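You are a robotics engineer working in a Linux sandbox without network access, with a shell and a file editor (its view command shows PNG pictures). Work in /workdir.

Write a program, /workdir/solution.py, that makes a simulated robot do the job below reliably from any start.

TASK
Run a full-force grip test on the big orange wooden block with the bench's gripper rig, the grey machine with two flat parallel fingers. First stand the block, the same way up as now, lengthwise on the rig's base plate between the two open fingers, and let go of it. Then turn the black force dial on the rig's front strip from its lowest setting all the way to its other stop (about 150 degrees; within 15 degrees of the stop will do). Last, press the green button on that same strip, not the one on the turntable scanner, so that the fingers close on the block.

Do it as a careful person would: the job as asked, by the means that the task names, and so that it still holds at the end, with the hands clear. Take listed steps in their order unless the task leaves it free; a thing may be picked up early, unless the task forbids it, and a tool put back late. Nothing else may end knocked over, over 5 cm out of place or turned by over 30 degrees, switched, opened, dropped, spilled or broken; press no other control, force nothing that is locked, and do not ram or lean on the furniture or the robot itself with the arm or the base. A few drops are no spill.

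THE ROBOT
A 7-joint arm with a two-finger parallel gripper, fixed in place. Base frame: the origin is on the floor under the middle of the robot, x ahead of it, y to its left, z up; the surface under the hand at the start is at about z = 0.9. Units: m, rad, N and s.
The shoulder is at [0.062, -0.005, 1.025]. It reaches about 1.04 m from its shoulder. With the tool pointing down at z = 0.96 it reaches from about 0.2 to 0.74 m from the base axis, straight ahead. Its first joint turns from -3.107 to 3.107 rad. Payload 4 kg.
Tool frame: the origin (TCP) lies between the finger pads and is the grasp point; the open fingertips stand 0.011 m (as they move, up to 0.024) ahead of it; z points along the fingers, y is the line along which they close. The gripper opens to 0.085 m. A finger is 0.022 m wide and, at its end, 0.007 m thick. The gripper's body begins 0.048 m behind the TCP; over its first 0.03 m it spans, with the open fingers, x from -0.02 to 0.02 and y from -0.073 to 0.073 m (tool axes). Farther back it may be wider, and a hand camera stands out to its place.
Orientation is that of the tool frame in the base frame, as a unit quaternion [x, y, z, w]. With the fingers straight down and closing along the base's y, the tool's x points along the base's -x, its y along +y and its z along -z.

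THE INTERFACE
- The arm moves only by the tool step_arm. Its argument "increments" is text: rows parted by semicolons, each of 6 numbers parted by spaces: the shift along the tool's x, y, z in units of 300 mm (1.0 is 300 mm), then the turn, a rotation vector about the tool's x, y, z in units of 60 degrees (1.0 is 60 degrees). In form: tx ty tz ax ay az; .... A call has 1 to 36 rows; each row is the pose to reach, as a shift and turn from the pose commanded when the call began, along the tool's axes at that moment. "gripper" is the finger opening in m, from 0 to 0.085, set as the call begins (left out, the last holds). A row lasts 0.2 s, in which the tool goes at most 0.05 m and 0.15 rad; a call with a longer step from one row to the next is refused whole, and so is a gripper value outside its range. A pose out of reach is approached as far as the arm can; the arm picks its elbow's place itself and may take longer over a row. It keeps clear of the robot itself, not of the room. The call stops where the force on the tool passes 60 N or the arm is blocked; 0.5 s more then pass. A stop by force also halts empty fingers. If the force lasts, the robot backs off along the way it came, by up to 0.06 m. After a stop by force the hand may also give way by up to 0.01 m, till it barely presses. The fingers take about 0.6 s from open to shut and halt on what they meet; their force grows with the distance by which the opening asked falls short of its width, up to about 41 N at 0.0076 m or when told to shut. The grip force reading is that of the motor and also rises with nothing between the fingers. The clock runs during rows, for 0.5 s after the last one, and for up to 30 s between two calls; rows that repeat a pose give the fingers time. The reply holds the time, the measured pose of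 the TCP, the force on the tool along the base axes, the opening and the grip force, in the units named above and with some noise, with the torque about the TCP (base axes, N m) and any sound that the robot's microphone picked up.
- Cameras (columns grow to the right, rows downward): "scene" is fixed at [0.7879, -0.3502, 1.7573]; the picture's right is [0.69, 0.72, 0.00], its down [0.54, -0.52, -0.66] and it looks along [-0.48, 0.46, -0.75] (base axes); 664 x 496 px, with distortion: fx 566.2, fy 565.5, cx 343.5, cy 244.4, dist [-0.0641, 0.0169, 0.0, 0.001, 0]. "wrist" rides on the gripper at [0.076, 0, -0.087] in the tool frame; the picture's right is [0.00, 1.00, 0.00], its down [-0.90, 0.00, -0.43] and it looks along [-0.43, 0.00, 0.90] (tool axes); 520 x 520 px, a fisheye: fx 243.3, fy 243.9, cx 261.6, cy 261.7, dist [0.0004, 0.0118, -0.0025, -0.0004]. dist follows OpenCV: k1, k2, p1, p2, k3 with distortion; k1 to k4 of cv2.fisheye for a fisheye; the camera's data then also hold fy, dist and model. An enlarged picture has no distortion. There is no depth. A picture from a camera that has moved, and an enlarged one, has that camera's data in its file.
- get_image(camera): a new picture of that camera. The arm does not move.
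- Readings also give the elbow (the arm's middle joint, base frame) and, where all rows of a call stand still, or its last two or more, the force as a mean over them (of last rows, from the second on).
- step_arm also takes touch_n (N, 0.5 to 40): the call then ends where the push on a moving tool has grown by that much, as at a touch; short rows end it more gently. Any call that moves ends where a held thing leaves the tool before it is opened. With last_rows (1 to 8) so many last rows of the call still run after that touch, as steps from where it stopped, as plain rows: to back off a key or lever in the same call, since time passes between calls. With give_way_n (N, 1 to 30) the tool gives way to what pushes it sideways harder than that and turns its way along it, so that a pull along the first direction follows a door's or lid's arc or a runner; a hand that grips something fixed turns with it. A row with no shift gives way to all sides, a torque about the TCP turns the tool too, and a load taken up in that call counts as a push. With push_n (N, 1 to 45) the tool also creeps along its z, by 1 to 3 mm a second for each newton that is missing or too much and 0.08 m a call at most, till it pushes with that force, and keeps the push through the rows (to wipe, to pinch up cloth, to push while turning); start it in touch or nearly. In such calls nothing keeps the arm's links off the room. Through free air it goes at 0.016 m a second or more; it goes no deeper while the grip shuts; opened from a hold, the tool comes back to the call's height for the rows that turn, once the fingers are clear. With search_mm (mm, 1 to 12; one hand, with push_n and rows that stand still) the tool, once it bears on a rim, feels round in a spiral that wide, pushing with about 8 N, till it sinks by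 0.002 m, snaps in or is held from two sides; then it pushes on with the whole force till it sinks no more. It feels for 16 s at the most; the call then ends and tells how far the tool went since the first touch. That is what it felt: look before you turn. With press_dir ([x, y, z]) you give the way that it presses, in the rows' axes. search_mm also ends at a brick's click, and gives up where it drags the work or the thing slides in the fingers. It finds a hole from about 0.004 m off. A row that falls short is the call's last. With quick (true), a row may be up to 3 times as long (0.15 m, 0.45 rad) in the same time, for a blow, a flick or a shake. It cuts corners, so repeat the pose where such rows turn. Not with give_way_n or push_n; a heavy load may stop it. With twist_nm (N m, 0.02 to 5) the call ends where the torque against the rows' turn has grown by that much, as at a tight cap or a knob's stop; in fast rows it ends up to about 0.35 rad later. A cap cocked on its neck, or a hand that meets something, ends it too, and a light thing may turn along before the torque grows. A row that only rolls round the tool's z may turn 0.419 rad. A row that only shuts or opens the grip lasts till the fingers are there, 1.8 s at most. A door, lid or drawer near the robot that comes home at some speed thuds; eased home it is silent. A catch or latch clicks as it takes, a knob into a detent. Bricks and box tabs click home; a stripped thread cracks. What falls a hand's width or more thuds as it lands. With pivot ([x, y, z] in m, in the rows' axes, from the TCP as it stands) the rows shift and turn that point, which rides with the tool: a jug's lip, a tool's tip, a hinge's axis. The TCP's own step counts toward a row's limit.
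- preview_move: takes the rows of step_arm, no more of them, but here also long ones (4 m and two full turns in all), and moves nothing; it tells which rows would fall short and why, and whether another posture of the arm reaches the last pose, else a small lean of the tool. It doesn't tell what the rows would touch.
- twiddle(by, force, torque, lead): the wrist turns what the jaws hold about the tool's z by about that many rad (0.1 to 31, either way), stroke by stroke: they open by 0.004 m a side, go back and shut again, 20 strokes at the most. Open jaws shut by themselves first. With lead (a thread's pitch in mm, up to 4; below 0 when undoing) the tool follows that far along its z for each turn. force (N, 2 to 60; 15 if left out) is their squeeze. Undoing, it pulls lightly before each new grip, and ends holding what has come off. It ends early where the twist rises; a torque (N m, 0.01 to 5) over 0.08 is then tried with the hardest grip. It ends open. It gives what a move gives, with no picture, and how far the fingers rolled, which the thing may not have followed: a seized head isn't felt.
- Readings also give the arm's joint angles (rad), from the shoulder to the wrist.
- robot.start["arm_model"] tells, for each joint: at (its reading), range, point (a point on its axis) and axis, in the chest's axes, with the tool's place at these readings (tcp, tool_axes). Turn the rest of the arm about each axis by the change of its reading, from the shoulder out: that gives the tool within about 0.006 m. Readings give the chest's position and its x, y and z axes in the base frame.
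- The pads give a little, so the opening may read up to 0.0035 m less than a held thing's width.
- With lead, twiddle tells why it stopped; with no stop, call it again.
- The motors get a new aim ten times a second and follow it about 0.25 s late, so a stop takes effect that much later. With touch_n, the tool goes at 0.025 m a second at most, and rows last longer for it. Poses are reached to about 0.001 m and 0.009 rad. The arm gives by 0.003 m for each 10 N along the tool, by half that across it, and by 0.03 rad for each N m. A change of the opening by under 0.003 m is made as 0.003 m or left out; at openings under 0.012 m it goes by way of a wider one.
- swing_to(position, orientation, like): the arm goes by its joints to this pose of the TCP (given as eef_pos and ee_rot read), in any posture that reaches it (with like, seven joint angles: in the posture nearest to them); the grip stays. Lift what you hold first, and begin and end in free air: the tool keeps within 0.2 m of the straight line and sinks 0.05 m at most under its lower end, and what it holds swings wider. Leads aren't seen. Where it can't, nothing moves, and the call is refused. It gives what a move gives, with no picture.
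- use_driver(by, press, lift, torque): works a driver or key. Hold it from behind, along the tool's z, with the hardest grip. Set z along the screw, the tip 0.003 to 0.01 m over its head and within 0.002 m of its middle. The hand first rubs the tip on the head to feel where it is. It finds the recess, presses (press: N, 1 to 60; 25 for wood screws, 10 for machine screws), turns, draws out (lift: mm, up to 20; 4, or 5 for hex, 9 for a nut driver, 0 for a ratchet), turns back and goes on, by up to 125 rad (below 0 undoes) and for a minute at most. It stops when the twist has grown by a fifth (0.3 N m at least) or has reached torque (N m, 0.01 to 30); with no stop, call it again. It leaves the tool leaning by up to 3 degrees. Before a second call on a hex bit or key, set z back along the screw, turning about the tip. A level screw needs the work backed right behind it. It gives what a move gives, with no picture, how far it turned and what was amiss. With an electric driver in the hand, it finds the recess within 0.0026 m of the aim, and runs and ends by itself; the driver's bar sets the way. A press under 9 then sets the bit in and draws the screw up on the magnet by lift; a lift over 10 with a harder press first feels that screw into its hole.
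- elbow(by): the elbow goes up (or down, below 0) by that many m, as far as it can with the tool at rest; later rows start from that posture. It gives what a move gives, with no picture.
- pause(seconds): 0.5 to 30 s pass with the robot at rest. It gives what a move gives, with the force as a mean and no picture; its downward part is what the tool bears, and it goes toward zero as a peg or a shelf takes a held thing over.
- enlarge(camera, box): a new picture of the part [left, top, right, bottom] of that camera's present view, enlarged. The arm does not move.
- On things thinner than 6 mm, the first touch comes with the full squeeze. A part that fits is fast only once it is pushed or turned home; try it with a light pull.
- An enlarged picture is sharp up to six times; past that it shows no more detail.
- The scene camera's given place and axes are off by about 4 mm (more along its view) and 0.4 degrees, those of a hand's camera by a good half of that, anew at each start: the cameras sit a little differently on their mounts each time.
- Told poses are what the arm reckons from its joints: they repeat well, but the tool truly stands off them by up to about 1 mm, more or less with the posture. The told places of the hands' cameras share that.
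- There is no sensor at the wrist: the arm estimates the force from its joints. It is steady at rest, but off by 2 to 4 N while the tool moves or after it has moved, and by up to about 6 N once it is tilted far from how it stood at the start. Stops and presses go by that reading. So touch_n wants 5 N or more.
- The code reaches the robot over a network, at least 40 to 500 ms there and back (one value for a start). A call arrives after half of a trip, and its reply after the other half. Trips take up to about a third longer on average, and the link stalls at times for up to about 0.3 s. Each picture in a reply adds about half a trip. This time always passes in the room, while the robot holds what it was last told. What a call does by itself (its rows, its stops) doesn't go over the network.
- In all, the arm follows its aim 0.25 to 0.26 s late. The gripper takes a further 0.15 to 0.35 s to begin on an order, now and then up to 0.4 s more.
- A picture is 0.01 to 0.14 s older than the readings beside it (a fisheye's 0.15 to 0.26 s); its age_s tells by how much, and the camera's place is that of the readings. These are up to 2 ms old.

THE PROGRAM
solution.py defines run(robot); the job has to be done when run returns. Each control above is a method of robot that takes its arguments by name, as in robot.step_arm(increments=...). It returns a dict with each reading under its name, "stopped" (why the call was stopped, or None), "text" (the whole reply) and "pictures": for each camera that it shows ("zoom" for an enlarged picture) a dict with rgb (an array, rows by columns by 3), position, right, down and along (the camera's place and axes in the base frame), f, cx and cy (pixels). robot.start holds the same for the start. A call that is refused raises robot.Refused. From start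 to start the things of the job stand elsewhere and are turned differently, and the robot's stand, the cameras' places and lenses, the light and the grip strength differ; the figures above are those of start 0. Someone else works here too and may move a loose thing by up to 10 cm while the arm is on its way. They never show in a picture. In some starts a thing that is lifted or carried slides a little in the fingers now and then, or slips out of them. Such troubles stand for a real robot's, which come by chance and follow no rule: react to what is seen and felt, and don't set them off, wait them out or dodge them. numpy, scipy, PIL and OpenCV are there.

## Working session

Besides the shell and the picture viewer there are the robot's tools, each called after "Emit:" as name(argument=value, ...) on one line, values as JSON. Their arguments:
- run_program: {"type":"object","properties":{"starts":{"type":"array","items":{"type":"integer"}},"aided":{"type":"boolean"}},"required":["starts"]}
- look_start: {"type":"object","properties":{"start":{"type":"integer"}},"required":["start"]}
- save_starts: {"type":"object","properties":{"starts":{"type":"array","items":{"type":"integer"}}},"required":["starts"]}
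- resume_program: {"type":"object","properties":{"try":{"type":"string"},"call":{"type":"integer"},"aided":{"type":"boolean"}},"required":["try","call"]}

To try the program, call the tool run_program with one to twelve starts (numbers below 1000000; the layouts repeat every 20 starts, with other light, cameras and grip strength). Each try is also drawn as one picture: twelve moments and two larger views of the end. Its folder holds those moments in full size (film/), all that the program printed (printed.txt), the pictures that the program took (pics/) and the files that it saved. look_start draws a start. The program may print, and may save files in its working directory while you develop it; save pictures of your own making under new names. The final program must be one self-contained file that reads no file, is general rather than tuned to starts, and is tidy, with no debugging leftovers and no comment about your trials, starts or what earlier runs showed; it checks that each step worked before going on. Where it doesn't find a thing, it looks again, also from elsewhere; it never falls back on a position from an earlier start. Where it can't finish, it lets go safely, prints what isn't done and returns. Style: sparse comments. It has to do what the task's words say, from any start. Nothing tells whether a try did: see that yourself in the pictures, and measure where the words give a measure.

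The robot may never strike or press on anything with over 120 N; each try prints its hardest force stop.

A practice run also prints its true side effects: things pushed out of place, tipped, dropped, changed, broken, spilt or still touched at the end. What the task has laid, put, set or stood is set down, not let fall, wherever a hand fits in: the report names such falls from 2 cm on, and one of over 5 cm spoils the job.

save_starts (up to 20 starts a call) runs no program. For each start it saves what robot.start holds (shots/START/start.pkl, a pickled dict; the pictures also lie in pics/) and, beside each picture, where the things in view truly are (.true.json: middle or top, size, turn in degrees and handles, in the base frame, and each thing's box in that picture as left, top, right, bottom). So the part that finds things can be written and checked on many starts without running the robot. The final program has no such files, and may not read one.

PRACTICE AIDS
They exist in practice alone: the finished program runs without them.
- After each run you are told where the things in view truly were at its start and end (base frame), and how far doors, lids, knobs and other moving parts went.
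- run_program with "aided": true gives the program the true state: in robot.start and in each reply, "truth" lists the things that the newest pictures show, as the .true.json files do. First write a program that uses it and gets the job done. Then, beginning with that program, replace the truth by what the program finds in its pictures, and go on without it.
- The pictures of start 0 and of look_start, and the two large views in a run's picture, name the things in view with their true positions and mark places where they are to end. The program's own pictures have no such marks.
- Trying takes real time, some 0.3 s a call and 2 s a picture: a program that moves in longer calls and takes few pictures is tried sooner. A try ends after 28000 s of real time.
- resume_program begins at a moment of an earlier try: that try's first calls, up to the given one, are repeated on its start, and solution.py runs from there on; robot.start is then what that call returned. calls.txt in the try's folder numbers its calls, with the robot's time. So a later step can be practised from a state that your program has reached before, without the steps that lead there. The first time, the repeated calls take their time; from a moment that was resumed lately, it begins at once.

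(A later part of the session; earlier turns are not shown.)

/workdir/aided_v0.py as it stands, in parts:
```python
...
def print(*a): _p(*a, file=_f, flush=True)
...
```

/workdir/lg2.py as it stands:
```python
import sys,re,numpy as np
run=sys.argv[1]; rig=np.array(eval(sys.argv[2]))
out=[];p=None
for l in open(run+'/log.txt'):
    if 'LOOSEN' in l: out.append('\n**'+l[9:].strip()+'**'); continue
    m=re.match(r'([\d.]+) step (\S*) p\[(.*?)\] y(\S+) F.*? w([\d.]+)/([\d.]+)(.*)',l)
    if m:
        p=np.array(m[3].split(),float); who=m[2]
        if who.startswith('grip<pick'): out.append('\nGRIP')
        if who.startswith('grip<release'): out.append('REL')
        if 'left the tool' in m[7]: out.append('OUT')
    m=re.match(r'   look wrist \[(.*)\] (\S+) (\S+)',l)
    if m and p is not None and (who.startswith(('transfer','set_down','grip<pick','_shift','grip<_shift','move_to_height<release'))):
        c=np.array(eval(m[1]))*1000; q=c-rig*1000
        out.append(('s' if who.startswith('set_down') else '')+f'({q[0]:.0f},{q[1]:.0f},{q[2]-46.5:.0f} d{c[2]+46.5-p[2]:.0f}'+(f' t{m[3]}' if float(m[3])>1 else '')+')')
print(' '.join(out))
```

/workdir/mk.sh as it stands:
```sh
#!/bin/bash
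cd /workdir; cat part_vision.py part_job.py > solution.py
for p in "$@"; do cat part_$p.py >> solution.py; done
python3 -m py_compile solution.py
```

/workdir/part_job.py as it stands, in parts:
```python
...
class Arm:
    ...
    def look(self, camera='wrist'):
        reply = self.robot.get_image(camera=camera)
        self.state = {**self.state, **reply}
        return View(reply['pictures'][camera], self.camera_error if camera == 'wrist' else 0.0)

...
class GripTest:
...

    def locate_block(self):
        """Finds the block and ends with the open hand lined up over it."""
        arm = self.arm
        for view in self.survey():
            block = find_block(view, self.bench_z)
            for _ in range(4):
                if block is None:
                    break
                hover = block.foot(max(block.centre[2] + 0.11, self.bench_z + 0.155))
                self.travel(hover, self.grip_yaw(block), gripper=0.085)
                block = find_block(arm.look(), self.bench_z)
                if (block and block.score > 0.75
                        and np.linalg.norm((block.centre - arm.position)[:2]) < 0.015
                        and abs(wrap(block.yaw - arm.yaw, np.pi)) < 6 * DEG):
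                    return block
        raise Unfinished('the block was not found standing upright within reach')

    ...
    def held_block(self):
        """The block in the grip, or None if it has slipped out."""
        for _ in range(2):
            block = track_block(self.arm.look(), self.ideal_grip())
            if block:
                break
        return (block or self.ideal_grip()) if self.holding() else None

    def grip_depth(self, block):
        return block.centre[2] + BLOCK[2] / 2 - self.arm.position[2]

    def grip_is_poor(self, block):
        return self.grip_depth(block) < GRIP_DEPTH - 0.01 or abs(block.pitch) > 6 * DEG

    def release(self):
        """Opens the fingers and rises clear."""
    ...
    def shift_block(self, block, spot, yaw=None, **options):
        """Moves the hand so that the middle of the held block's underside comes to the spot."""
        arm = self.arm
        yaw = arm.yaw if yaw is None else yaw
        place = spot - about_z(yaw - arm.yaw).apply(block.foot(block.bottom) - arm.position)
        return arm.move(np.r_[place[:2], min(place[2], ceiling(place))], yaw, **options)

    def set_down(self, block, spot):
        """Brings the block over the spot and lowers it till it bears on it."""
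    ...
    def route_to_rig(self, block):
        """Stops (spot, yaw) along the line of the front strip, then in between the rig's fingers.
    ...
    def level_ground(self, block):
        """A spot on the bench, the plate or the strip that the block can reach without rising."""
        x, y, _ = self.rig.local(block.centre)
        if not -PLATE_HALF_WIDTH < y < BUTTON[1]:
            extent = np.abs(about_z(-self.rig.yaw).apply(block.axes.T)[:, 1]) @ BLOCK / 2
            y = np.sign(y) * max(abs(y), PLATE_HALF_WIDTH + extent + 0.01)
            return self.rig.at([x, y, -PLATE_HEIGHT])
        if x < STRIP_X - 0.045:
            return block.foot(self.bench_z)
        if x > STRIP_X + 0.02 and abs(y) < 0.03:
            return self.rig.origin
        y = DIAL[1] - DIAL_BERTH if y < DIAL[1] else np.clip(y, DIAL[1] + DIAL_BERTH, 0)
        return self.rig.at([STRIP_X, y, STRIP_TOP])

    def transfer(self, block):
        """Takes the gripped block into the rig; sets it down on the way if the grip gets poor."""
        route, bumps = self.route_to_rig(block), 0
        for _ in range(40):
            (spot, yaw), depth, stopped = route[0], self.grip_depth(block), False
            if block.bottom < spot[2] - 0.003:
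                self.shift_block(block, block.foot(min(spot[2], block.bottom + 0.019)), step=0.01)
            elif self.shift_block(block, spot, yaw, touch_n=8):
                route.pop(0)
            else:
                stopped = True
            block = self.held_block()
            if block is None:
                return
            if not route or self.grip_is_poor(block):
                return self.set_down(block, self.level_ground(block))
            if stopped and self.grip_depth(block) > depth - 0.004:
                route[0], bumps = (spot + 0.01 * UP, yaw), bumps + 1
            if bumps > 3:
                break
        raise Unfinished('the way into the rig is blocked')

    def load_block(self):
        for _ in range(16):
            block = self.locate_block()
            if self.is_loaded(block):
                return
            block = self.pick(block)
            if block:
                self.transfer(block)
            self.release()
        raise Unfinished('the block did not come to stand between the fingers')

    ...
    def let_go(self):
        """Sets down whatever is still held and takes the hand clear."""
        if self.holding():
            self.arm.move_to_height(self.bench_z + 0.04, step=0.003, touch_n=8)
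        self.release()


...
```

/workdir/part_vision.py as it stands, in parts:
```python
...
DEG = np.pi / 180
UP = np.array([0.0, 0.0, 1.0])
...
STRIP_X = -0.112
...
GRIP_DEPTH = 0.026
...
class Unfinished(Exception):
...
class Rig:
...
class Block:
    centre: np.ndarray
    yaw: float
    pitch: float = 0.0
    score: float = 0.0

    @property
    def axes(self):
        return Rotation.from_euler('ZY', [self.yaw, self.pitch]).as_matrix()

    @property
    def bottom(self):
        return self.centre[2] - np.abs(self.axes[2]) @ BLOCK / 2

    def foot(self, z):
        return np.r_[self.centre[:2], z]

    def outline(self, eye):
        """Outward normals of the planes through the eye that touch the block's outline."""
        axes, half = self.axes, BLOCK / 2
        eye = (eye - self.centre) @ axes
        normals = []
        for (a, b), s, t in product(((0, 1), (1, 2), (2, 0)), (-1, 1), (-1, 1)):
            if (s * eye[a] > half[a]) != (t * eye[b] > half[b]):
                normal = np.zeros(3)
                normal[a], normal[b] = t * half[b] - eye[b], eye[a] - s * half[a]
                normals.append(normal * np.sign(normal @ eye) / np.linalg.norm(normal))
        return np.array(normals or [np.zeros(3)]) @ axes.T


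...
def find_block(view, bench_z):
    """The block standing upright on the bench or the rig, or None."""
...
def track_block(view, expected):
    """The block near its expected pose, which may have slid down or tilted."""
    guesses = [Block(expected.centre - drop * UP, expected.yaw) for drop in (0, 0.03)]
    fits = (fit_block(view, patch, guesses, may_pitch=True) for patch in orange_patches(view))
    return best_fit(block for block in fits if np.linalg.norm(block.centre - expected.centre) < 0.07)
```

```bash
cd /workdir && python3 - <<'E'
s=open('part_job.py').read()
s=s.replace('''    def locate_block(self):
''','''    def block_below(self):
        """The block under the hand, standing or leaning on an edge, or None."""
        view = self.arm.look()
        block = find_block(view, self.bench_z)
        leaning = block and block.score < 0.88 and track_block(view, block)
        return leaning if leaning and leaning.score > 0.92 and leaning.tilted else block

    def locate_block(self):
''')
s=s.replace('''                block = find_block(arm.look(), self.bench_z)
                if (block and block.score > 0.75''','''                block = self.block_below()
                if (block and block.score > 0.75''')
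s=s.replace('''    def grip_is_poor(self, block):
        return self.grip_depth(block) < GRIP_DEPTH - 0.01 or abs(block.pitch) > 6 * DEG

''','')
s=s.replace("        if x < STRIP_X - 0.045:\n","        if x < STRIP_X - 0.03:\n")
a=s.index("    def transfer(self, block):"); b=s.index("    def load_block(self):")
s=s[:a]+'''    def transfer(self, block):
        """Takes the gripped block into the rig; sets it down on the way if it slides or tilts."""
        route, reached, bumps = self.route_to_rig(block), 0, 0
        for _ in range(40):
            spot, yaw = route[reached]
            depth, stopped = self.grip_depth(block), False
            if block.bottom < spot[2] - 0.003:
                self.shift_block(block, block.foot(min(spot[2], block.bottom + 0.019)), step=0.01)
            else:
                stopped = not self.shift_block(block, spot, yaw, touch_n=8)
                reached += not stopped
            block = self.held_block()
            if block is None:
                return
            shallow = self.grip_depth(block) < GRIP_DEPTH - 0.01
            if reached == len(route) or shallow or (reached and block.tilted):
                return self.set_down(block, self.level_ground(block))
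            if stopped and self.grip_depth(block) > depth - 0.004:
                route[reached], bumps = (spot + 0.01 * UP, yaw), bumps + 1
            if bumps > 3:
                break
        raise Unfinished('the way into the rig is blocked')

'''+s[b:]
open('part_job.py','w').write(s)
v=open('part_vision.py').read()
v=v.replace('''    def foot(self, z):''','''    @property
    def tilted(self):
        return abs(self.pitch) > 6 * DEG

    def foot(self, z):''')
open('part_vision.py','w').write(v)
E
grep -c '^' runs/021_start4/calls.txt; grep -n ' 14[01]\.[0-9] s' runs/021_start4/calls.txt
cat > part_res.py <<'E'


def run(robot):
    test = GripTest(robot)
    test.rig = Rig(np.array([0.574, 0.32, 0.912]), 0.0)
    try:
        test.load_block(); print('loaded')
    except Unfinished as e:
        print('FAILED', e); test.let_go()
E
./mk.sh debug res; for s in 3 14 18 15; do echo "== $s"; python3 lg2.py runs/021_start$s "[$(python3 -c "print({3:'.576,.32',14:'.576,.32',18:'.576,.37',15:'.626,.32'}[$s])"),.912]" | grep -F '**' | cut -c1-200; done
```

```text
341
128:128 141.1 s step_arm
129:129 141.2 s get_image
== 3
**y -0.199 drag** (-113,-197,-12 d-12) (-113,-208,-10 d-12) (-113,-208,-12 d-12) REL (-113,-208,-12 d-68) 
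**y -0.185 stop** (-113,-185,18 d18) (-113,-186,26 d18) 
**y -0.17 stop** (-112,-171,18 d8) (-113,-208,20 d8) (-112,-208,-12 d8) REL (-112,-208,-12 d-68) 
**y -0.12 stop** (-113,-120,40 d12 t3) (-111,-142,40 d10) (-111,-142,18 d12) REL (-111,-142,18 d-38) 
**y -0.1 drag** (-113,-30,42 d18) (-112,-1,26 d18) (-54,-2,24 d14) (-1,-1,26 d14) (0,-1,-0 d14) REL (0,-1,-0 d-54)
== 14
**y -0.19 drag** (-112,-192,0 d-2 t2) (-113,-208,-0 d-2) (-113,-207,-12 d-2) REL (-113,-207,-12 d-68) 
**y -0.16 drag** (-113,-143,18 d18) (-113,-143,38 d18) (-113,-143,50 d18) 
**y -0.135 stop** (-112,-135,18 d-14) (-113,-142,20 d-14) (-111,-142,18 d-14) REL (-112,-143,18 d-38) 
**y -0.06 drag** (-112,-30,40 d18) (-113,-1,26 d18) (-56,-1,28 d18) (-1,-1,30 d18) (-1,-1,0 d18) REL (-1,-1,-0 d-56)
== 18
**t -90 stop** (-109,-215,6 d4 t16) (-109,-259,6 d4 t16) (-109,-260,2 d4 t10) (-109,-264,-10 d4 t2) (-109,-264,-12 d4) REL (-109,-264,-12 d-60) 
**y -0.125 stop** (-113,-124,40 d16 t2) (-113,-142,42 d16) (-113,-141,18 d16) REL (-113,-142,18 d-38) 
**y -0.11 stop** (-113,-110,40 d16) (-113,-142,44 d16) (-113,-140,18 d18) REL (-113,-140,18 d-38) 
**y -0.08 stop** (-112,-80,40 d16) (-113,-39,42 d18) (-113,-39,18 d16) REL (-113,-39,18 d-38) 
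== 15
**t -90 drag** (-108,-234,-12 d-16) (-108,-234,-12 d-14) REL (-108,-234,-12 d-68) 
**y -0.15 stop** (-112,-151,18 d18) (-112,-151,26 d18) (-112,-142,26 d18) (-112,-142,44 d18) (-112,-142,50 d18) (-112,-90,50 d18) (-113,-31,50 d18) 
**y -0.02 drag** (-112,-18,18 d-6) (-112,-18,18 d-6) REL (-112,-18,18 d-38) 
**x -0.09 drag** (-55,-1,18 d18) (-55,-1,28 d18) (-1,0,24 d18) (-1,-1,0 d18) REL (-1,-1,-0 d-38)
```

```bash
cd /workdir && ls && cat mk.sh && wc -l part_*.py solution.py && cat part_job.py
```

```text
__pycache__
after.py
after2.py
aided_v0.py
dump.py
geo.py
lg.sh
lg2.py
mk.sh
old_job_1.py
old_vision_1.py
part_debug.py
part_exp.py
part_job.py
part_job_v1.py
part_res.py
part_short.py
part_vision.py
part_vision_v1.py
pics
runs
shots
show_fit.py
slips.py
solution.py
solution_v1.py
start0
t_col.py
t_track.py
t_vis.py
t_vis2.py
t_vis3.py
#!/bin/bash
cd /workdir; cat part_vision.py part_job.py > solution.py
for p in "$@"; do cat part_$p.py >> solution.py; done
python3 -m py_compile solution.py
   41 part_debug.py
   39 part_exp.py
  401 part_job.py
  394 part_job_v1.py
    9 part_res.py
    8 part_short.py
  303 part_vision.py
  298 part_vision_v1.py
  754 solution.py
 2247 total


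def pointing_down(yaw):
    return about_z(yaw) * Rotation.from_quat([0, 1, 0, 0])


def ceiling(spot):
    """The highest the downward tool gets over a spot, by the arm's length and its wrist's range."""
    out = min(np.linalg.norm(spot[:2] - SHOULDER[:2]), 0.7)
    wrist = min(np.sqrt(0.725**2 - out**2), np.sqrt(0.42**2 - (out - 0.283)**2) + 0.13)
    return SHOULDER[2] + wrist - 0.31


def yaw_range(spot):
    """The yaws that the last joint allows over a spot."""
    return heading(spot - SHOULDER) + np.array([-345, -15]) * DEG


def allowed_yaw(yaw, spot):
    low, high = yaw_range(spot)
    return np.clip((low + high) / 2 + wrap(yaw - (low + high) / 2), low, high)


class Arm:
    """Moves the downward tool in the base frame. Yaws are unwrapped, as the last joint counts."""

    def __init__(self, robot):
        self.robot = robot
        self.state = robot.start
        self.camera_error = 0.0

    @property
    def position(self):
        return np.array(self.state['eef_pos'], float)

    @property
    def rotation(self):
        return Rotation.from_quat(self.state['ee_rot'])

    @property
    def yaw(self):
        rough = self.state['joint angles'][6] - np.pi + heading(self.position - SHOULDER)
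        return rough + wrap(heading(self.rotation.apply([-1, 0, 0])) - rough)

    @property
    def opening(self):
        return self.state['gripper_width']

    def look(self, camera='wrist'):
        reply = self.robot.get_image(camera=camera)
        self.state = {**self.state, **reply}
        return View(reply['pictures'][camera], self.camera_error if camera == 'wrist' else 0.0)

    def step(self, rows, **options):
        text = '; '.join(' '.join(f'{value:.5f}' for value in row) for row in rows)
        self.state = self.robot.step_arm(increments=text, **options)

    def grip(self, opening):
        self.step(np.zeros((3, 6)), gripper=opening)

    def move(self, position=None, yaw=None, step=0.04, turn=0.12, **options):
        """Goes in a straight line; tells whether it got there."""
        start, start_yaw = self.position, self.yaw
        position = start if position is None else position
        yaw = start_yaw if yaw is None else yaw
        count = int(max(np.linalg.norm(position - start) / step, abs(yaw - start_yaw) / turn)) + 1
        shares = np.arange(1, count + 1) / count
        calls = int(max(count / 34, abs(yaw - start_yaw) / 2.9)) + 1
        for part in np.array_split(shares, calls):
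            to_tool = self.rotation.inv()
            places = start + part[:, None] * (position - start)
            yaws = start_yaw + part * (yaw - start_yaw)
            rows = [np.r_[to_tool.apply(place - self.position) / 0.3,
                          (to_tool * pointing_down(angle)).as_rotvec() / (60 * DEG)]
                    for place, angle in zip(places, yaws)]
            self.step(rows + rows[-1:], **options)
            if self.state['stopped'] or np.linalg.norm(self.position - places[-1]) > 0.012:
                return False
        return abs(self.yaw - yaw) < 3 * DEG

    def move_to_height(self, z, **options):
        return self.move(np.r_[self.position[:2], min(z, ceiling(self.position))], **options)

    def swing(self, position, yaw):
        """Goes by the joints, into the posture that faces the place with the elbow up."""
        facing = heading(position - SHOULDER)
        like = [facing, 0.4, 0.0, 1.2, 0.0, 1.6, np.pi + yaw - facing]
        try:
            self.state = self.robot.swing_to(position=position.tolist(), like=like,
                                             orientation=pointing_down(yaw).as_quat().tolist())
        except self.robot.Refused:
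            return False
        return np.linalg.norm(self.position - position) < 0.012


class GripTest:
    def __init__(self, robot):
        self.arm = Arm(robot)
        self.rig = None
        self.bench_z = BENCH_Z

    def travel(self, position, yaw, **options):
        """Takes the empty hand to a place, passing over everything on the bench."""
        arm, clear = self.arm, self.bench_z + 0.155
        if arm.position[2] < clear - 0.01:
            arm.move_to_height(clear)
        above = np.r_[position[:2], min(max(position[2], clear), ceiling(position))]
        if not arm.move(above, yaw, **options):
            arm.move_to_height(self.bench_z + 0.24)
            if not (arm.swing(OVERVIEW, 0.0) and arm.move(above, yaw, **options)):
                return False
        return above[2] < position[2] + 0.002 or arm.move(position, yaw, touch_n=10)

    def survey(self):
        """Pictures of the bench from more and more places."""
        yield self.arm.look()
        yield self.arm.look('scene')
        for x, y in SEARCH_SPOTS:
            spot = np.array([x, y, self.bench_z + 0.25])
            self.travel(spot, allowed_yaw(-40 * DEG, spot), gripper=0.085)
            yield self.arm.look()
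        yield self.arm.look('scene')

    def look_at_rig(self):
        spot = self.rig.at([-0.07, 0, 0.188])
        self.travel(spot, allowed_yaw(self.rig.yaw, spot), gripper=0.085)
        return self.arm.look()

    def locate_rig(self):
        if not self.arm.swing(OVERVIEW, 0.0):
            self.arm.move(OVERVIEW, -np.pi)
            self.arm.swing(OVERVIEW, 0.0)
        for view in self.survey():
            self.rig = find_rig(view)
            if self.rig:
                view = self.look_at_rig()
                rough = find_rig(view)
                self.rig = rough and refine_rig(view, rough)
            if self.rig:
                if pads_shown(view, self.rig).min() < 0.005:
                    raise Unfinished("the rig's fingers are not seen open")
                # A small difference from the bench's stated height is the camera's mounting error.
                error = np.clip(self.rig.origin[2] - PLATE_HEIGHT - BENCH_Z, -0.01, 0.01)
                self.arm.camera_error = error
                self.rig.origin[2] -= error
                self.bench_z = self.rig.origin[2] - PLATE_HEIGHT
                return
        raise Unfinished('the rig was not found')

    def is_loaded(self, block):
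        if block is None or block.score < 0.75:
            return False
        offset = self.rig.local(block.centre) - BLOCK[2] / 2 * UP
        return (np.all(np.abs(offset) < [0.009, 0.011, 0.015])
                and abs(wrap(block.yaw - self.rig.yaw, np.pi)) < 5 * DEG)

    def grip_yaw(self, block):
        """Of the yaws that line the hand up with the block, the one that leaves least to turn."""
        low, high = yaw_range(block.centre)
        yaws = low + (block.yaw - low) % np.pi + np.pi * np.arange(3)
        goal = allowed_yaw(self.rig.yaw, self.rig.origin)
        return min(yaws[yaws <= max(high, goal + 8 * DEG)], key=lambda yaw: abs(yaw - goal))

    def block_below(self):
        """The block under the hand, standing or leaning on an edge, or None."""
        view = self.arm.look()
        block = find_block(view, self.bench_z)
        leaning = block and block.score < 0.88 and track_block(view, block)
        return leaning if leaning and leaning.score > 0.92 and leaning.tilted else block

    def locate_block(self):
        """Finds the block and ends with the open hand lined up over it."""
        arm = self.arm
        for view in self.survey():
            block = find_block(view, self.bench_z)
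            for _ in range(4):
                if block is None:
                    break
                hover = block.foot(max(block.centre[2] + 0.11, self.bench_z + 0.155))
                self.travel(hover, self.grip_yaw(block), gripper=0.085)
                block = self.block_below()
                if (block and block.score > 0.75
                        and np.linalg.norm((block.centre - arm.position)[:2]) < 0.015
                        and abs(wrap(block.yaw - arm.yaw, np.pi)) < 6 * DEG):
                    return block
        raise Unfinished('the block was not found standing upright within reach')

    def holding(self):
        return abs(self.arm.opening - BLOCK[1]) < 0.007 and self.arm.state['grip_force'] > 6

    def ideal_grip(self):
        return Block(self.arm.position + (GRIP_DEPTH - BLOCK[2] / 2) * UP, self.arm.yaw)

    def held_block(self):
        """The block in the grip, or None if it has slipped out."""
        for _ in range(2):
            block = track_block(self.arm.look(), self.ideal_grip())
            if block:
                break
        return (block or self.ideal_grip()) if self.holding() else None

    def grip_depth(self, block):
        return block.centre[2] + BLOCK[2] / 2 - self.arm.position[2]

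    def release(self):
        """Opens the fingers and rises clear."""
        self.arm.grip(np.clip(self.arm.opening, 0.069, 0.085))
        self.arm.move_to_height(max(self.arm.position[2], self.bench_z + 0.16), step=0.025)

    def pick(self, block):
        """Grips the block, if it is still there when the fingers are round it."""
        arm = self.arm
        yaw = arm.yaw + wrap(block.yaw - arm.yaw, np.pi)
        arm.move(block.foot(arm.position[2]), yaw, gripper=0.078)
        arm.move(block.centre + (BLOCK[2] / 2 - GRIP_DEPTH) * UP, yaw, touch_n=8)
        seen = track_block(arm.look(), self.ideal_grip())
        if (seen is None or np.linalg.norm(seen.centre - self.ideal_grip().centre) > 0.014
                or abs(wrap(seen.yaw - yaw, np.pi)) > 8 * DEG):
            return None
        arm.move_to_height(seen.centre[2] + BLOCK[2] / 2 - GRIP_DEPTH, touch_n=8)
        # Fingers told to shut would flick the block over if it slipped out.
        arm.grip(BLOCK[1] - 0.005)
        return self.held_block()

    def shift_block(self, block, spot, yaw=None, **options):
        """Moves the hand so that the middle of the held block's underside comes to the spot."""
        arm = self.arm
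        yaw = arm.yaw if yaw is None else yaw
        place = spot - about_z(yaw - arm.yaw).apply(block.foot(block.bottom) - arm.position)
        return arm.move(np.r_[place[:2], min(place[2], ceiling(place))], yaw, **options)

    def set_down(self, block, spot):
        """Brings the block over the spot and lowers it till it bears on it."""
        if np.linalg.norm((block.centre - spot)[:2]) > 0.003:
            self.shift_block(block, np.r_[spot[:2], block.bottom + 0.003], touch_n=10)
            block = self.held_block()
        for force in (7, 10, 14):
            if block is None:
                return
            free = self.shift_block(block, block.foot(spot[2] - 0.012), step=0.0025, touch_n=force)
            block = self.held_block()
            if block and not free and block.centre[2] - BLOCK[2] / 2 < spot[2] + 0.008:
                return
        if block and block.bottom > spot[2] + 0.015:
            raise Unfinished('the block could not be set down')

    def route_to_rig(self, block):
        """Stops (spot, yaw) along the line of the front strip, then in between the rig's fingers.

        They are no higher than the strip and its controls demand, which keeps any fall short.
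        """
        rig, low, high = self.rig, STRIP_TOP + 0.007, DIAL_TOP + 0.007
        y = rig.local(block.centre)[1]
        side = np.sign(y)
        if abs(y) > 0.185:
            edge = DIAL[1] - DIAL_BERTH if y < 0 else BUTTON[1] + DIAL_BERTH
            beside = side * min(abs(y), PLATE_HALF_WIDTH + 0.04)
            lane = [(v, low) for v in np.linspace(y, beside, int(abs(y - beside) / 0.08) + 2)]
            lane += [(edge, low), (side * 0.09, high), (min(side, 0) * 0.03, high)]
        elif abs(y) > 0.012:
            lane = [(y, high), (min(side, 0) * 0.03, high)]
        else:
            lane = []
        stops = [(STRIP_X, v, z) for v, z in lane] + [(x, 0, low) for x in (STRIP_X, -0.055, 0)]
        stops, yaw = rig.at(stops), allowed_yaw(rig.yaw, rig.origin)
        return [(stops[0], self.arm.yaw)] + [(stop, yaw) for stop in stops]

    def level_ground(self, block):
        """A spot on the bench, the plate or the strip that the block can reach without rising."""
        x, y, _ = self.rig.local(block.centre)
        if not -PLATE_HALF_WIDTH < y < BUTTON[1]:
            extent = np.abs(about_z(-self.rig.yaw).apply(block.axes.T)[:, 1]) @ BLOCK / 2
            y = np.sign(y) * max(abs(y), PLATE_HALF_WIDTH + extent + 0.01)
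            return self.rig.at([x, y, -PLATE_HEIGHT])
        if x < STRIP_X - 0.03:
            return block.foot(self.bench_z)
        if x > STRIP_X + 0.02 and abs(y) < 0.03:
            return self.rig.origin
        y = DIAL[1] - DIAL_BERTH if y < DIAL[1] else np.clip(y, DIAL[1] + DIAL_BERTH, 0)
        return self.rig.at([STRIP_X, y, STRIP_TOP])

    def transfer(self, block):
        """Takes the gripped block into the rig; sets it down on the way if it slides or tilts."""
        route, reached, bumps = self.route_to_rig(block), 0, 0
        for _ in range(40):
            spot, yaw = route[reached]
            depth, stopped = self.grip_depth(block), False
            if block.bottom < spot[2] - 0.003:
                self.shift_block(block, block.foot(min(spot[2], block.bottom + 0.019)), step=0.01)
            else:
                stopped = not self.shift_block(block, spot, yaw, touch_n=8)
                reached += not stopped
            block = self.held_block()
            if block is None:
                return
            shallow = self.grip_depth(block) < GRIP_DEPTH - 0.01
            if reached == len(route) or shallow or (reached and block.tilted):
                return self.set_down(block, self.level_ground(block))
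            if stopped and self.grip_depth(block) > depth - 0.004:
                route[reached], bumps = (spot + 0.01 * UP, yaw), bumps + 1
            if bumps > 3:
                break
        raise Unfinished('the way into the rig is blocked')

    def load_block(self):
        for _ in range(16):
            block = self.locate_block()
            if self.is_loaded(block):
                return
            block = self.pick(block)
            if block:
                self.transfer(block)
            self.release()
        raise Unfinished('the block did not come to stand between the fingers')

    def centre_on_dial(self, yaw):
        """The dial's middle from two wrist yaws, which cancels the camera's mounting error."""
        hover, seen, turns = self.rig.at(DIAL) + 0.06 * UP, [], []
        for angle in (yaw - 90 * DEG, yaw):
            there = self.arm.move(hover, angle) if seen else self.travel(hover, angle, gripper=0.055)
            reading = there and read_dial(self.arm.look(), self.rig)
            if not reading:
                return None
            seen.append(complex(*reading[0][:2]))
            turns.append(np.exp(1j * self.arm.yaw))
        middle = seen[1] - turns[1] * (seen[1] - seen[0]) / (turns[1] - turns[0])
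        return np.array([middle.real, middle.imag, self.rig.at(DIAL)[2]])

    def twist_dial(self, angle, torque):
        """Turns the dial clockwise by the angle, or till its stop resists with the torque."""
        arm = self.arm
        yaw = allowed_yaw(self.rig.yaw, self.rig.at(DIAL))
        middle = self.centre_on_dial(yaw)
        if middle is None:
            return
        place = middle + (STRIP_TOP - DIAL[2] + FINGERTIP + 0.006) * UP
        arm.move(np.r_[middle[:2], arm.position[2]], yaw, gripper=0.048)
        if arm.move(place, yaw, touch_n=8):
            arm.grip(2 * DIAL_RADIUS - 0.006)
            if abs(arm.opening - 2 * DIAL_RADIUS) < 0.004:
                arm.move(place, yaw - angle, turn=0.06, twist_nm=torque)
            arm.grip(0.048)

    def angle_to_stop(self):
        """How far the dial has still to go; its whole range if the pointer is not seen."""
        reading = read_dial(self.look_at_rig(), self.rig)
        return reading[1] - DIAL_STOP if reading else -2 * DIAL_STOP

    def turn_dial(self):
        left = self.angle_to_stop()
        for torque in (0.35, 0.5, 0.7):
            self.twist_dial(left + 8 * DEG, torque)
            left = self.angle_to_stop()
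            if left < 8 * DEG:
                return
        raise Unfinished('the dial is not seen at its upper stop')

    def press_button(self, force):
        arm = self.arm
        touch = self.rig.at([BUTTON[0], BUTTON[1], BUTTON_TOP + FINGERTIP])
        yaw = allowed_yaw(self.rig.yaw, touch)
        if self.travel(touch + 0.015 * UP, yaw, gripper=0.0):
            arm.move(touch - 0.016 * UP, yaw, step=0.002, touch_n=force)
        arm.move(touch + 0.04 * UP, yaw)

    def block_in_rig(self):
        return any(self.is_loaded(find_block(self.arm.look(), self.bench_z)) for _ in range(2))

    def rig_closed(self):
        return any(pads_shown(self.look_at_rig(), self.rig).max() < 0.004 for _ in range(2))

    def close_rig(self):
        for force in (7, 11, 16):
            if not self.block_in_rig():
                self.load_block()
            self.press_button(force)
            if self.rig_closed():
                if self.block_in_rig():
                    return
                break
        raise Unfinished("the rig's fingers are not seen closed on the block")

    def let_go(self):
        """Sets down whatever is still held and takes the hand clear."""
        if self.holding():
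            self.arm.move_to_height(self.bench_z + 0.04, step=0.003, touch_n=8)
        self.release()


def run(robot):
    test = GripTest(robot)
    steps = [('find the rig', test.locate_rig), ('stand the block in the rig', test.load_block),
             ('turn the dial to its stop', test.turn_dial), ('close the fingers', test.close_rig)]
    for index, (_, step) in enumerate(steps):
        try:
            step()
        except (Unfinished, robot.Refused) as reason:
            print(f"Not done: {', '.join(name for name, _ in steps[index:])} ({reason}).")
            test.let_go()
            return
    print('Done: the block is in the rig, the dial is at its stop and the fingers are closed.')
```

```bash
cd /workdir && cat part_vision.py
```

```text
"""Grip test: stand the orange block in the rig, turn the force dial up, press the green button."""
from dataclasses import dataclass
from itertools import product

import cv2
import numpy as np
from scipy.ndimage import map_coordinates
from scipy.optimize import least_squares
from scipy.spatial.transform import Rotation

DEG = np.pi / 180
UP = np.array([0.0, 0.0, 1.0])
BENCH_Z = 0.9
BLOCK = np.array([0.135, 0.055, 0.093])

# Rig frame: origin on the base plate between the fingers, x from the front strip to the housing.
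PLATE_HEIGHT = 0.012
PLATE_HALF_WIDTH = 0.17
STRIP_X = -0.112
STRIP_TOP = 0.018
FINGER_TOP = 0.061
DIAL = np.array([-0.115, -0.090, 0.037])
DIAL_RADIUS = 0.0148
DIAL_TOP = 0.042
DIAL_STOP = -75 * DEG
DIAL_BERTH = 0.052
BUTTON = np.array([-0.105, 0.115, 0.024])
BUTTON_RADIUS = 0.011
BUTTON_TOP = 0.029

SHOULDER = np.array([0.062, -0.005, 1.025])
FINGERTIP = 0.024
GRIP_DEPTH = 0.026
OVERVIEW = np.array([0.40, 0.20, 1.17])
SEARCH_SPOTS = ((0.45, 0.05), (0.42, -0.15), (0.55, 0.0), (0.33, 0.05), (0.45, 0.32))


class Unfinished(Exception):
    pass


def wrap(angle, period=2 * np.pi):
    return (angle + period / 2) % period - period / 2


def about_z(yaw):
    return Rotation.from_rotvec(yaw * UP)


def heading(vector):
    return np.arctan2(vector[1], vector[0])


def spokes(angles):
    return np.stack([np.cos(angles), np.sin(angles), np.zeros_like(angles)], -1)


@dataclass
class Rig:
    origin: np.ndarray
    yaw: float

    def at(self, points):
        return self.origin + np.asarray(points) @ about_z(self.yaw).as_matrix().T

    def local(self, points):
        return (np.asarray(points) - self.origin) @ about_z(self.yaw).as_matrix()


@dataclass
class Block:
    centre: np.ndarray
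    yaw: float
    pitch: float = 0.0
    score: float = 0.0

    @property
    def axes(self):
        return Rotation.from_euler('ZY', [self.yaw, self.pitch]).as_matrix()

    @property
    def bottom(self):
        return self.centre[2] - np.abs(self.axes[2]) @ BLOCK / 2

    @property
    def tilted(self):
        return abs(self.pitch) > 6 * DEG

    def foot(self, z):
        return np.r_[self.centre[:2], z]

    def outline(self, eye):
        """Outward normals of the planes through the eye that touch the block's outline."""
        axes, half = self.axes, BLOCK / 2
        eye = (eye - self.centre) @ axes
        normals = []
        for (a, b), s, t in product(((0, 1), (1, 2), (2, 0)), (-1, 1), (-1, 1)):
            if (s * eye[a] > half[a]) != (t * eye[b] > half[b]):
                normal = np.zeros(3)
                normal[a], normal[b] = t * half[b] - eye[b], eye[a] - s * half[a]
                normals.append(normal * np.sign(normal @ eye) / np.linalg.norm(normal))
        return np.array(normals or [np.zeros(3)]) @ axes.T


class View:
    """A picture with its camera model and colour measures."""

    def __init__(self, picture, height_error=0.0):
        self.eye = picture['position'] - height_error * UP
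        self.axes = np.array([picture['right'], picture['down'], picture['along']], float)
        self.f = picture['f']
        self.matrix = np.array([[self.f, 0, picture['cx']],
                                [0, picture.get('fy', self.f), picture['cy']], [0, 0, 1]])
        self.dist = np.array(picture.get('dist', np.zeros(5)), float)
        self.lens = cv2.fisheye if picture.get('model') == 'fisheye' else cv2
        rgb = cv2.GaussianBlur(np.asarray(picture['rgb'], np.float32), (0, 0), 0.8)
        r, g, b = np.moveaxis(rgb, -1, 0)
        self.grey = rgb.mean(axis=2)
        self.green = (g - np.maximum(r, b)) / (g + 10)
        hue = (g - b) / np.maximum(r - b, 1)
        self.warmth = (r - b) / (r + b + 6) * ((hue > 0.25) & (hue < 0.76) & (r > 30))

    def rays(self, pixels):
        pixels = np.asarray(pixels, float).reshape(-1, 1, 2)
        flat = self.lens.undistortPoints(pixels, self.matrix, self.dist).reshape(-1, 2)
        rays = np.c_[flat, np.ones(len(flat))] @ self.axes
        return rays / np.linalg.norm(rays, axis=1, keepdims=True)

    def at_height(self, ray, z):
        return self.eye + ray * (z - self.eye[2]) / min(ray[2], -1e-3)

    def sample(self, image, points):
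        """The image's values at places in the room; 0 where they are out of view."""
        seen = (points.reshape(-1, 1, 3) - self.eye) @ self.axes.T
        pixels = self.lens.projectPoints(seen, np.zeros(3), np.zeros(3), self.matrix, self.dist)[0]
        values = map_coordinates(image, pixels.reshape(-1, 2).T[::-1], order=1)
        return (values * (seen[:, 0, 2] > 0)).reshape(points.shape[:-1])


def fit_disc(view, image, centre, radius):
    """Middle of a level disc that is bright in the image, or None."""
    ways = spokes(np.arange(0, 360, 7.5) * DEG)
    for spread in (0.8, 0.5, 0.35):
        radii = radius * np.linspace(1 - spread, 1 + spread, 61)
        values = view.sample(image, centre + ways[:, None] * radii[:, None])
        rim = ways[:, :2] * radii[3 + np.argmax(values[:, :-6] - values[:, 6:], axis=1), None]
        fit = least_squares(lambda v: np.linalg.norm(rim - v[:2], axis=1) - v[2], [0, 0, radius],
                            loss='cauchy', f_scale=0.0007, x_scale=0.001)
        centre = centre + [fit.x[0], fit.x[1], 0]
    is_round = np.median(np.abs(fit.fun)) < 0.1 * radius and 0.75 < fit.x[2] / radius < 1.3
    return centre if is_round else None


def find_rig(view):
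    """The rig, known by a green button and a black dial on a pale strip with bench before it."""
    knob = DIAL + 0.007 * spokes(np.arange(6) * 60 * DEG)
    strip = np.array([[x, y, STRIP_TOP] for x in (-0.095, -0.11, -0.125)
                      for y in (-0.135, -0.04, -0.02, 0.0, 0.02, 0.08, 0.138)])
    bench = np.array([[-0.17, y, -PLATE_HEIGHT] for y in np.linspace(-0.14, 0.14, 8)])
    yaws = np.arange(-180, 180, 1.0) * DEG
    knob, strip, bench = (np.array([about_z(yaw).apply(points - BUTTON) for yaw in yaws])
                          for points in (knob, strip, bench))
    _, _, stats, middles = cv2.connectedComponentsWithStats((view.green > 0.2).astype(np.uint8))
    best, rig = 0.35, None
    for area, middle in zip(stats[1:, cv2.CC_STAT_AREA], middles[1:]):
        button = view.at_height(view.rays(middle)[0], BENCH_Z + PLATE_HEIGHT + BUTTON[2])
        radius = np.sqrt(area / np.pi) / view.f * np.linalg.norm(button - view.eye)
        if area < 8 or not 0.5 < radius / BUTTON_RADIUS < 1.8:
            continue
        dull, pale = np.percentile(view.sample(view.grey, button + strip), [15, 85], axis=1)
        contrast = (dull - view.sample(view.grey, button + knob).mean(axis=1)) / (pale + 10)
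        wood = np.median(view.sample(view.warmth, button + bench), axis=1)
        tint = np.percentile(view.sample(view.warmth, button + strip), 85, axis=1)
        contrast *= wood > tint + 0.04
        i = np.argmax(contrast)
        if contrast[i] > best:
            best, rig = contrast[i], Rig(button - about_z(yaws[i]).apply(BUTTON), yaws[i])
    return rig


def refine_rig(view, rig):
    """Fits dial and button; their spacing gives the rig's height."""
    span = np.linalg.norm((BUTTON - DIAL)[:2])
    for _ in range(3):
        dial = fit_disc(view, -view.grey, rig.at(DIAL), DIAL_RADIUS)
        button = fit_disc(view, view.green, rig.at(BUTTON), BUTTON_RADIUS)
        if dial is None or button is None:
            return None
        middle = (dial + button) / 2
        middle = view.eye + (middle - view.eye) * span / np.linalg.norm((button - dial)[:2])
        yaw = wrap(heading(button - dial) - heading(BUTTON - DIAL))
        rig = Rig(middle - about_z(yaw).apply((DIAL + BUTTON) / 2), yaw)
    return rig


def read_dial(view, rig):
    """The dial's middle and its pointer's angle in the rig frame, or None."""
    middle = fit_disc(view, -view.grey, rig.at(DIAL), DIAL_RADIUS)
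    if middle is None:
        return None
    angles = np.arange(-180, 180, 1.0) * DEG
    points = spokes(angles + rig.yaw)[:, None] * np.linspace(0.006, 0.011, 6)[:, None]
    grey = view.sample(view.grey, middle + (DIAL_TOP - DIAL[2]) * UP + points).mean(axis=1)
    mark = grey - np.median(grey)
    if mark.max() < 0.5 * np.median(grey) + 8:
        return None
    weights = np.maximum(mark - 0.6 * mark.max(), 0)
    return middle, heading(weights @ spokes(angles))


def pads_shown(view, rig):
    """For each of the rig's fingers, the width of the dark band seen beside the block's place."""
    across = np.arange(0.030, 0.066, 0.0005)
    widths = []
    for side in (-1, 1):
        points = [[[x, side * y, FINGER_TOP] for x in np.linspace(-0.025, -0.005, 6)] for y in across]
        points = rig.at(points)
        grey = np.median(view.sample(view.grey, points), axis=1)
        widths.append(0.0005 * np.sum(grey < 0.4 * np.percentile(grey, 80)))
    return np.array(widths)


def orange_patches(view):
    """Masks of patches that are a stronger orange than their surroundings, cut at several levels."""
    for level in (0.24, 0.30, 0.37):
        mask = (view.warmth > level).astype(np.uint8)
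        mask = cv2.morphologyEx(mask, cv2.MORPH_OPEN, np.ones((3, 3), np.uint8))
        _, labels, stats, _ = cv2.connectedComponentsWithStats(mask)
        areas = stats[1:, cv2.CC_STAT_AREA]
        for i in np.argsort(-areas)[:3]:
            patch = labels == i + 1
            if areas[i] > 400 and np.median(view.warmth[patch]) > level + 0.06:
                yield patch


def fit_block(view, patch, guesses, may_pitch=False):
    """Fits the block's outline to an orange patch and scores the match from 0 to 1."""
    contours = cv2.findContours(patch.astype(np.uint8), cv2.RETR_EXTERNAL, cv2.CHAIN_APPROX_NONE)[0]
    edge = max(contours, key=len)[:, 0]
    edge = edge[::1 + len(edge) // 300]
    rays = view.rays(edge)
    # Something dark, such as the hand, may hide the true edge.
    dark = (view.grey < 0.5 * np.median(view.grey[patch])) & ~patch
    hidden = cv2.dilate(dark.astype(np.uint8), np.ones((7, 7), np.uint8))[edge[:, 1], edge[:, 0]] > 0

    def outside(block, rays):
        return (rays @ block.outline(view.eye).T).max(axis=1) * view.f + 0.5

    def refine(guess, loss, hidden_weight, steps):
        def block(v):
            return Block(guess.centre + v[:3] / 100, guess.yaw + v[3] / 10,
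                         guess.pitch + v[4] / 10 if may_pitch else 0.0)

        def misfit(v):
            gaps = outside(block(v), rays)
            return np.r_[np.where(hidden & (gaps < 0), hidden_weight, 1) * gaps, 0.5 * v[2], v[4:]]

        fit = least_squares(misfit, np.zeros(4 + may_pitch), loss=loss, f_scale=1.5, max_nfev=steps)
        return fit.cost, block(fit.x)

    _, block = min((refine(guess, 'soft_l1', 0.02, 15) for guess in guesses), key=lambda fit: fit[0])
    _, block = refine(block, 'cauchy', 0.5, 30)
    rows, columns = np.mgrid[0:patch.shape[0]:3, 0:patch.shape[1]:3].reshape(2, -1)
    inside = outside(block, view.rays(np.c_[columns, rows])) < 0.5
    orange, shown = patch[rows, columns], ~dark[rows, columns]
    overlap = np.sum(inside & orange) / max(np.sum((inside & shown) | orange), 1)
    on_edge = np.abs(outside(block, rays)) < 2.5
    agreement = np.sum(on_edge) / max(np.sum(on_edge | ~hidden), 30)
    block.score = overlap * agreement * min(1, np.sum(inside & orange) / (0.7 * np.sum(inside) + 1))
    return block


def best_fit(blocks):
    """A later fit must be clearly better: a higher cut may lose a pale face and feign a pitch."""
    best, bar = None, 0.4
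    for block in blocks:
        merit = block.score * (1 - min(abs(block.pitch), 10 * DEG))
        if merit > bar:
            best, bar = block, merit + 0.08
        if bar > 0.99:
            break
    return best


def find_block(view, bench_z):
    """The block standing upright on the bench or the rig, or None."""
    def fits():
        for patch in orange_patches(view):
            ray = view.rays(np.argwhere(patch)[::7, ::-1]).mean(axis=0)
            centre = view.at_height(ray, bench_z + BLOCK[2] / 2)
            if np.hypot(*centre[:2]) < 0.85:
                guesses = [Block(centre, yaw * DEG) for yaw in range(0, 180, 30)]
                block = fit_block(view, patch, guesses)
                if -0.025 < block.bottom - bench_z < 0.07:
                    yield block
    return best_fit(fits())


def track_block(view, expected):
    """The block near its expected pose, which may have slid down or tilted."""
    guesses = [Block(expected.centre - drop * UP, expected.yaw) for drop in (0, 0.03)]
    fits = (fit_block(view, patch, guesses, may_pitch=True) for patch in orange_patches(view))
    return best_fit(block for block in fits if np.linalg.norm(block.centre - expected.centre) < 0.07)
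```

Emit:
resume_program(try="021_start4", call=128, aided=true)

```text
start 4: the program ran to its end; ended at 236 s after 80 calls; force stops 0; side effects: none; picture: runs/022_start4/film.png
truly, at the start (base frame, m): wooden block middle [0.47, -0.12, 0.946], turned 127.0 degrees; gripper test bed top [0.576, 0.32, 0.912], turned 180.0 degrees; grip force dial middle [0.461, 0.23, 0.945], turned to -75.0 degrees (shut -75.0, open 75.0); close button middle [0.471, 0.435, 0.936], slid to -0.0 (shut 0.0, open 0.004); open button middle [0.471, 0.37, 0.936], slid to -0.0 (shut 0.0, open 0.004); gripper finger middle [0.608, 0.257, 0.947], slid to 0.0 (shut 0.0, open 0.05); gripper finger middle [0.608, 0.383, 0.947], slid to 0.0 (shut 0.0, open 0.05)
truly, at the end (base frame, m): wooden block middle [0.576, 0.321, 0.958], turned 180.0 degrees; grip force dial middle [0.461, 0.23, 0.945], turned to -74.7 degrees (shut -75.0, open 75.0); close button middle [0.471, 0.435, 0.936], slid to -0.0 (shut 0.0, open 0.004); gripper finger middle [0.608, 0.383, 0.947], slid to 0.0 (shut 0.0, open 0.05); gripper finger middle [0.608, 0.257, 0.947], slid to 0.0 (shut 0.0, open 0.05); open button middle [0.471, 0.37, 0.936], slid to -0.0 (shut 0.0, open 0.004); black mains lead middle [0.91, 0.222, 0.919]; scanner turntable middle [0.721, -0.06, 0.952], turned to 0.0 degrees (shut 0.0, open 360.0)
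truly, parts that move: grip force dial turns from -75 (shut) to 75 (open) degrees: -75 at the start, -75 to -74.6 on the way, -74.7 at the end; close button slides from 0 (shut) to 4 (open) mm: -0 at the start, -0 to -0 on the way, -0 at the end; open button slides from 0 (shut) to 4 (open) mm: -0 at the start, -0 to -0 on the way, -0 at the end; gripper finger slides from 0 (shut) to 50 (open) mm: 0 at the start, 0 to 0 on the way, 0 at the end; left workbench drawer slides from 0 (shut) to 465 (open) mm: 0 at the start, 0 to 0 on the way, 0 at the end; scan button slides from 0 (shut) to 4 (open) mm: -0 at the start, -0 to -0 on the way, -0 at the end; scanner turntable turns from 0 (shut) to 360 (open) degrees: 0 at the start, 0 to 0 on the way, 0 at the end
loaded
```

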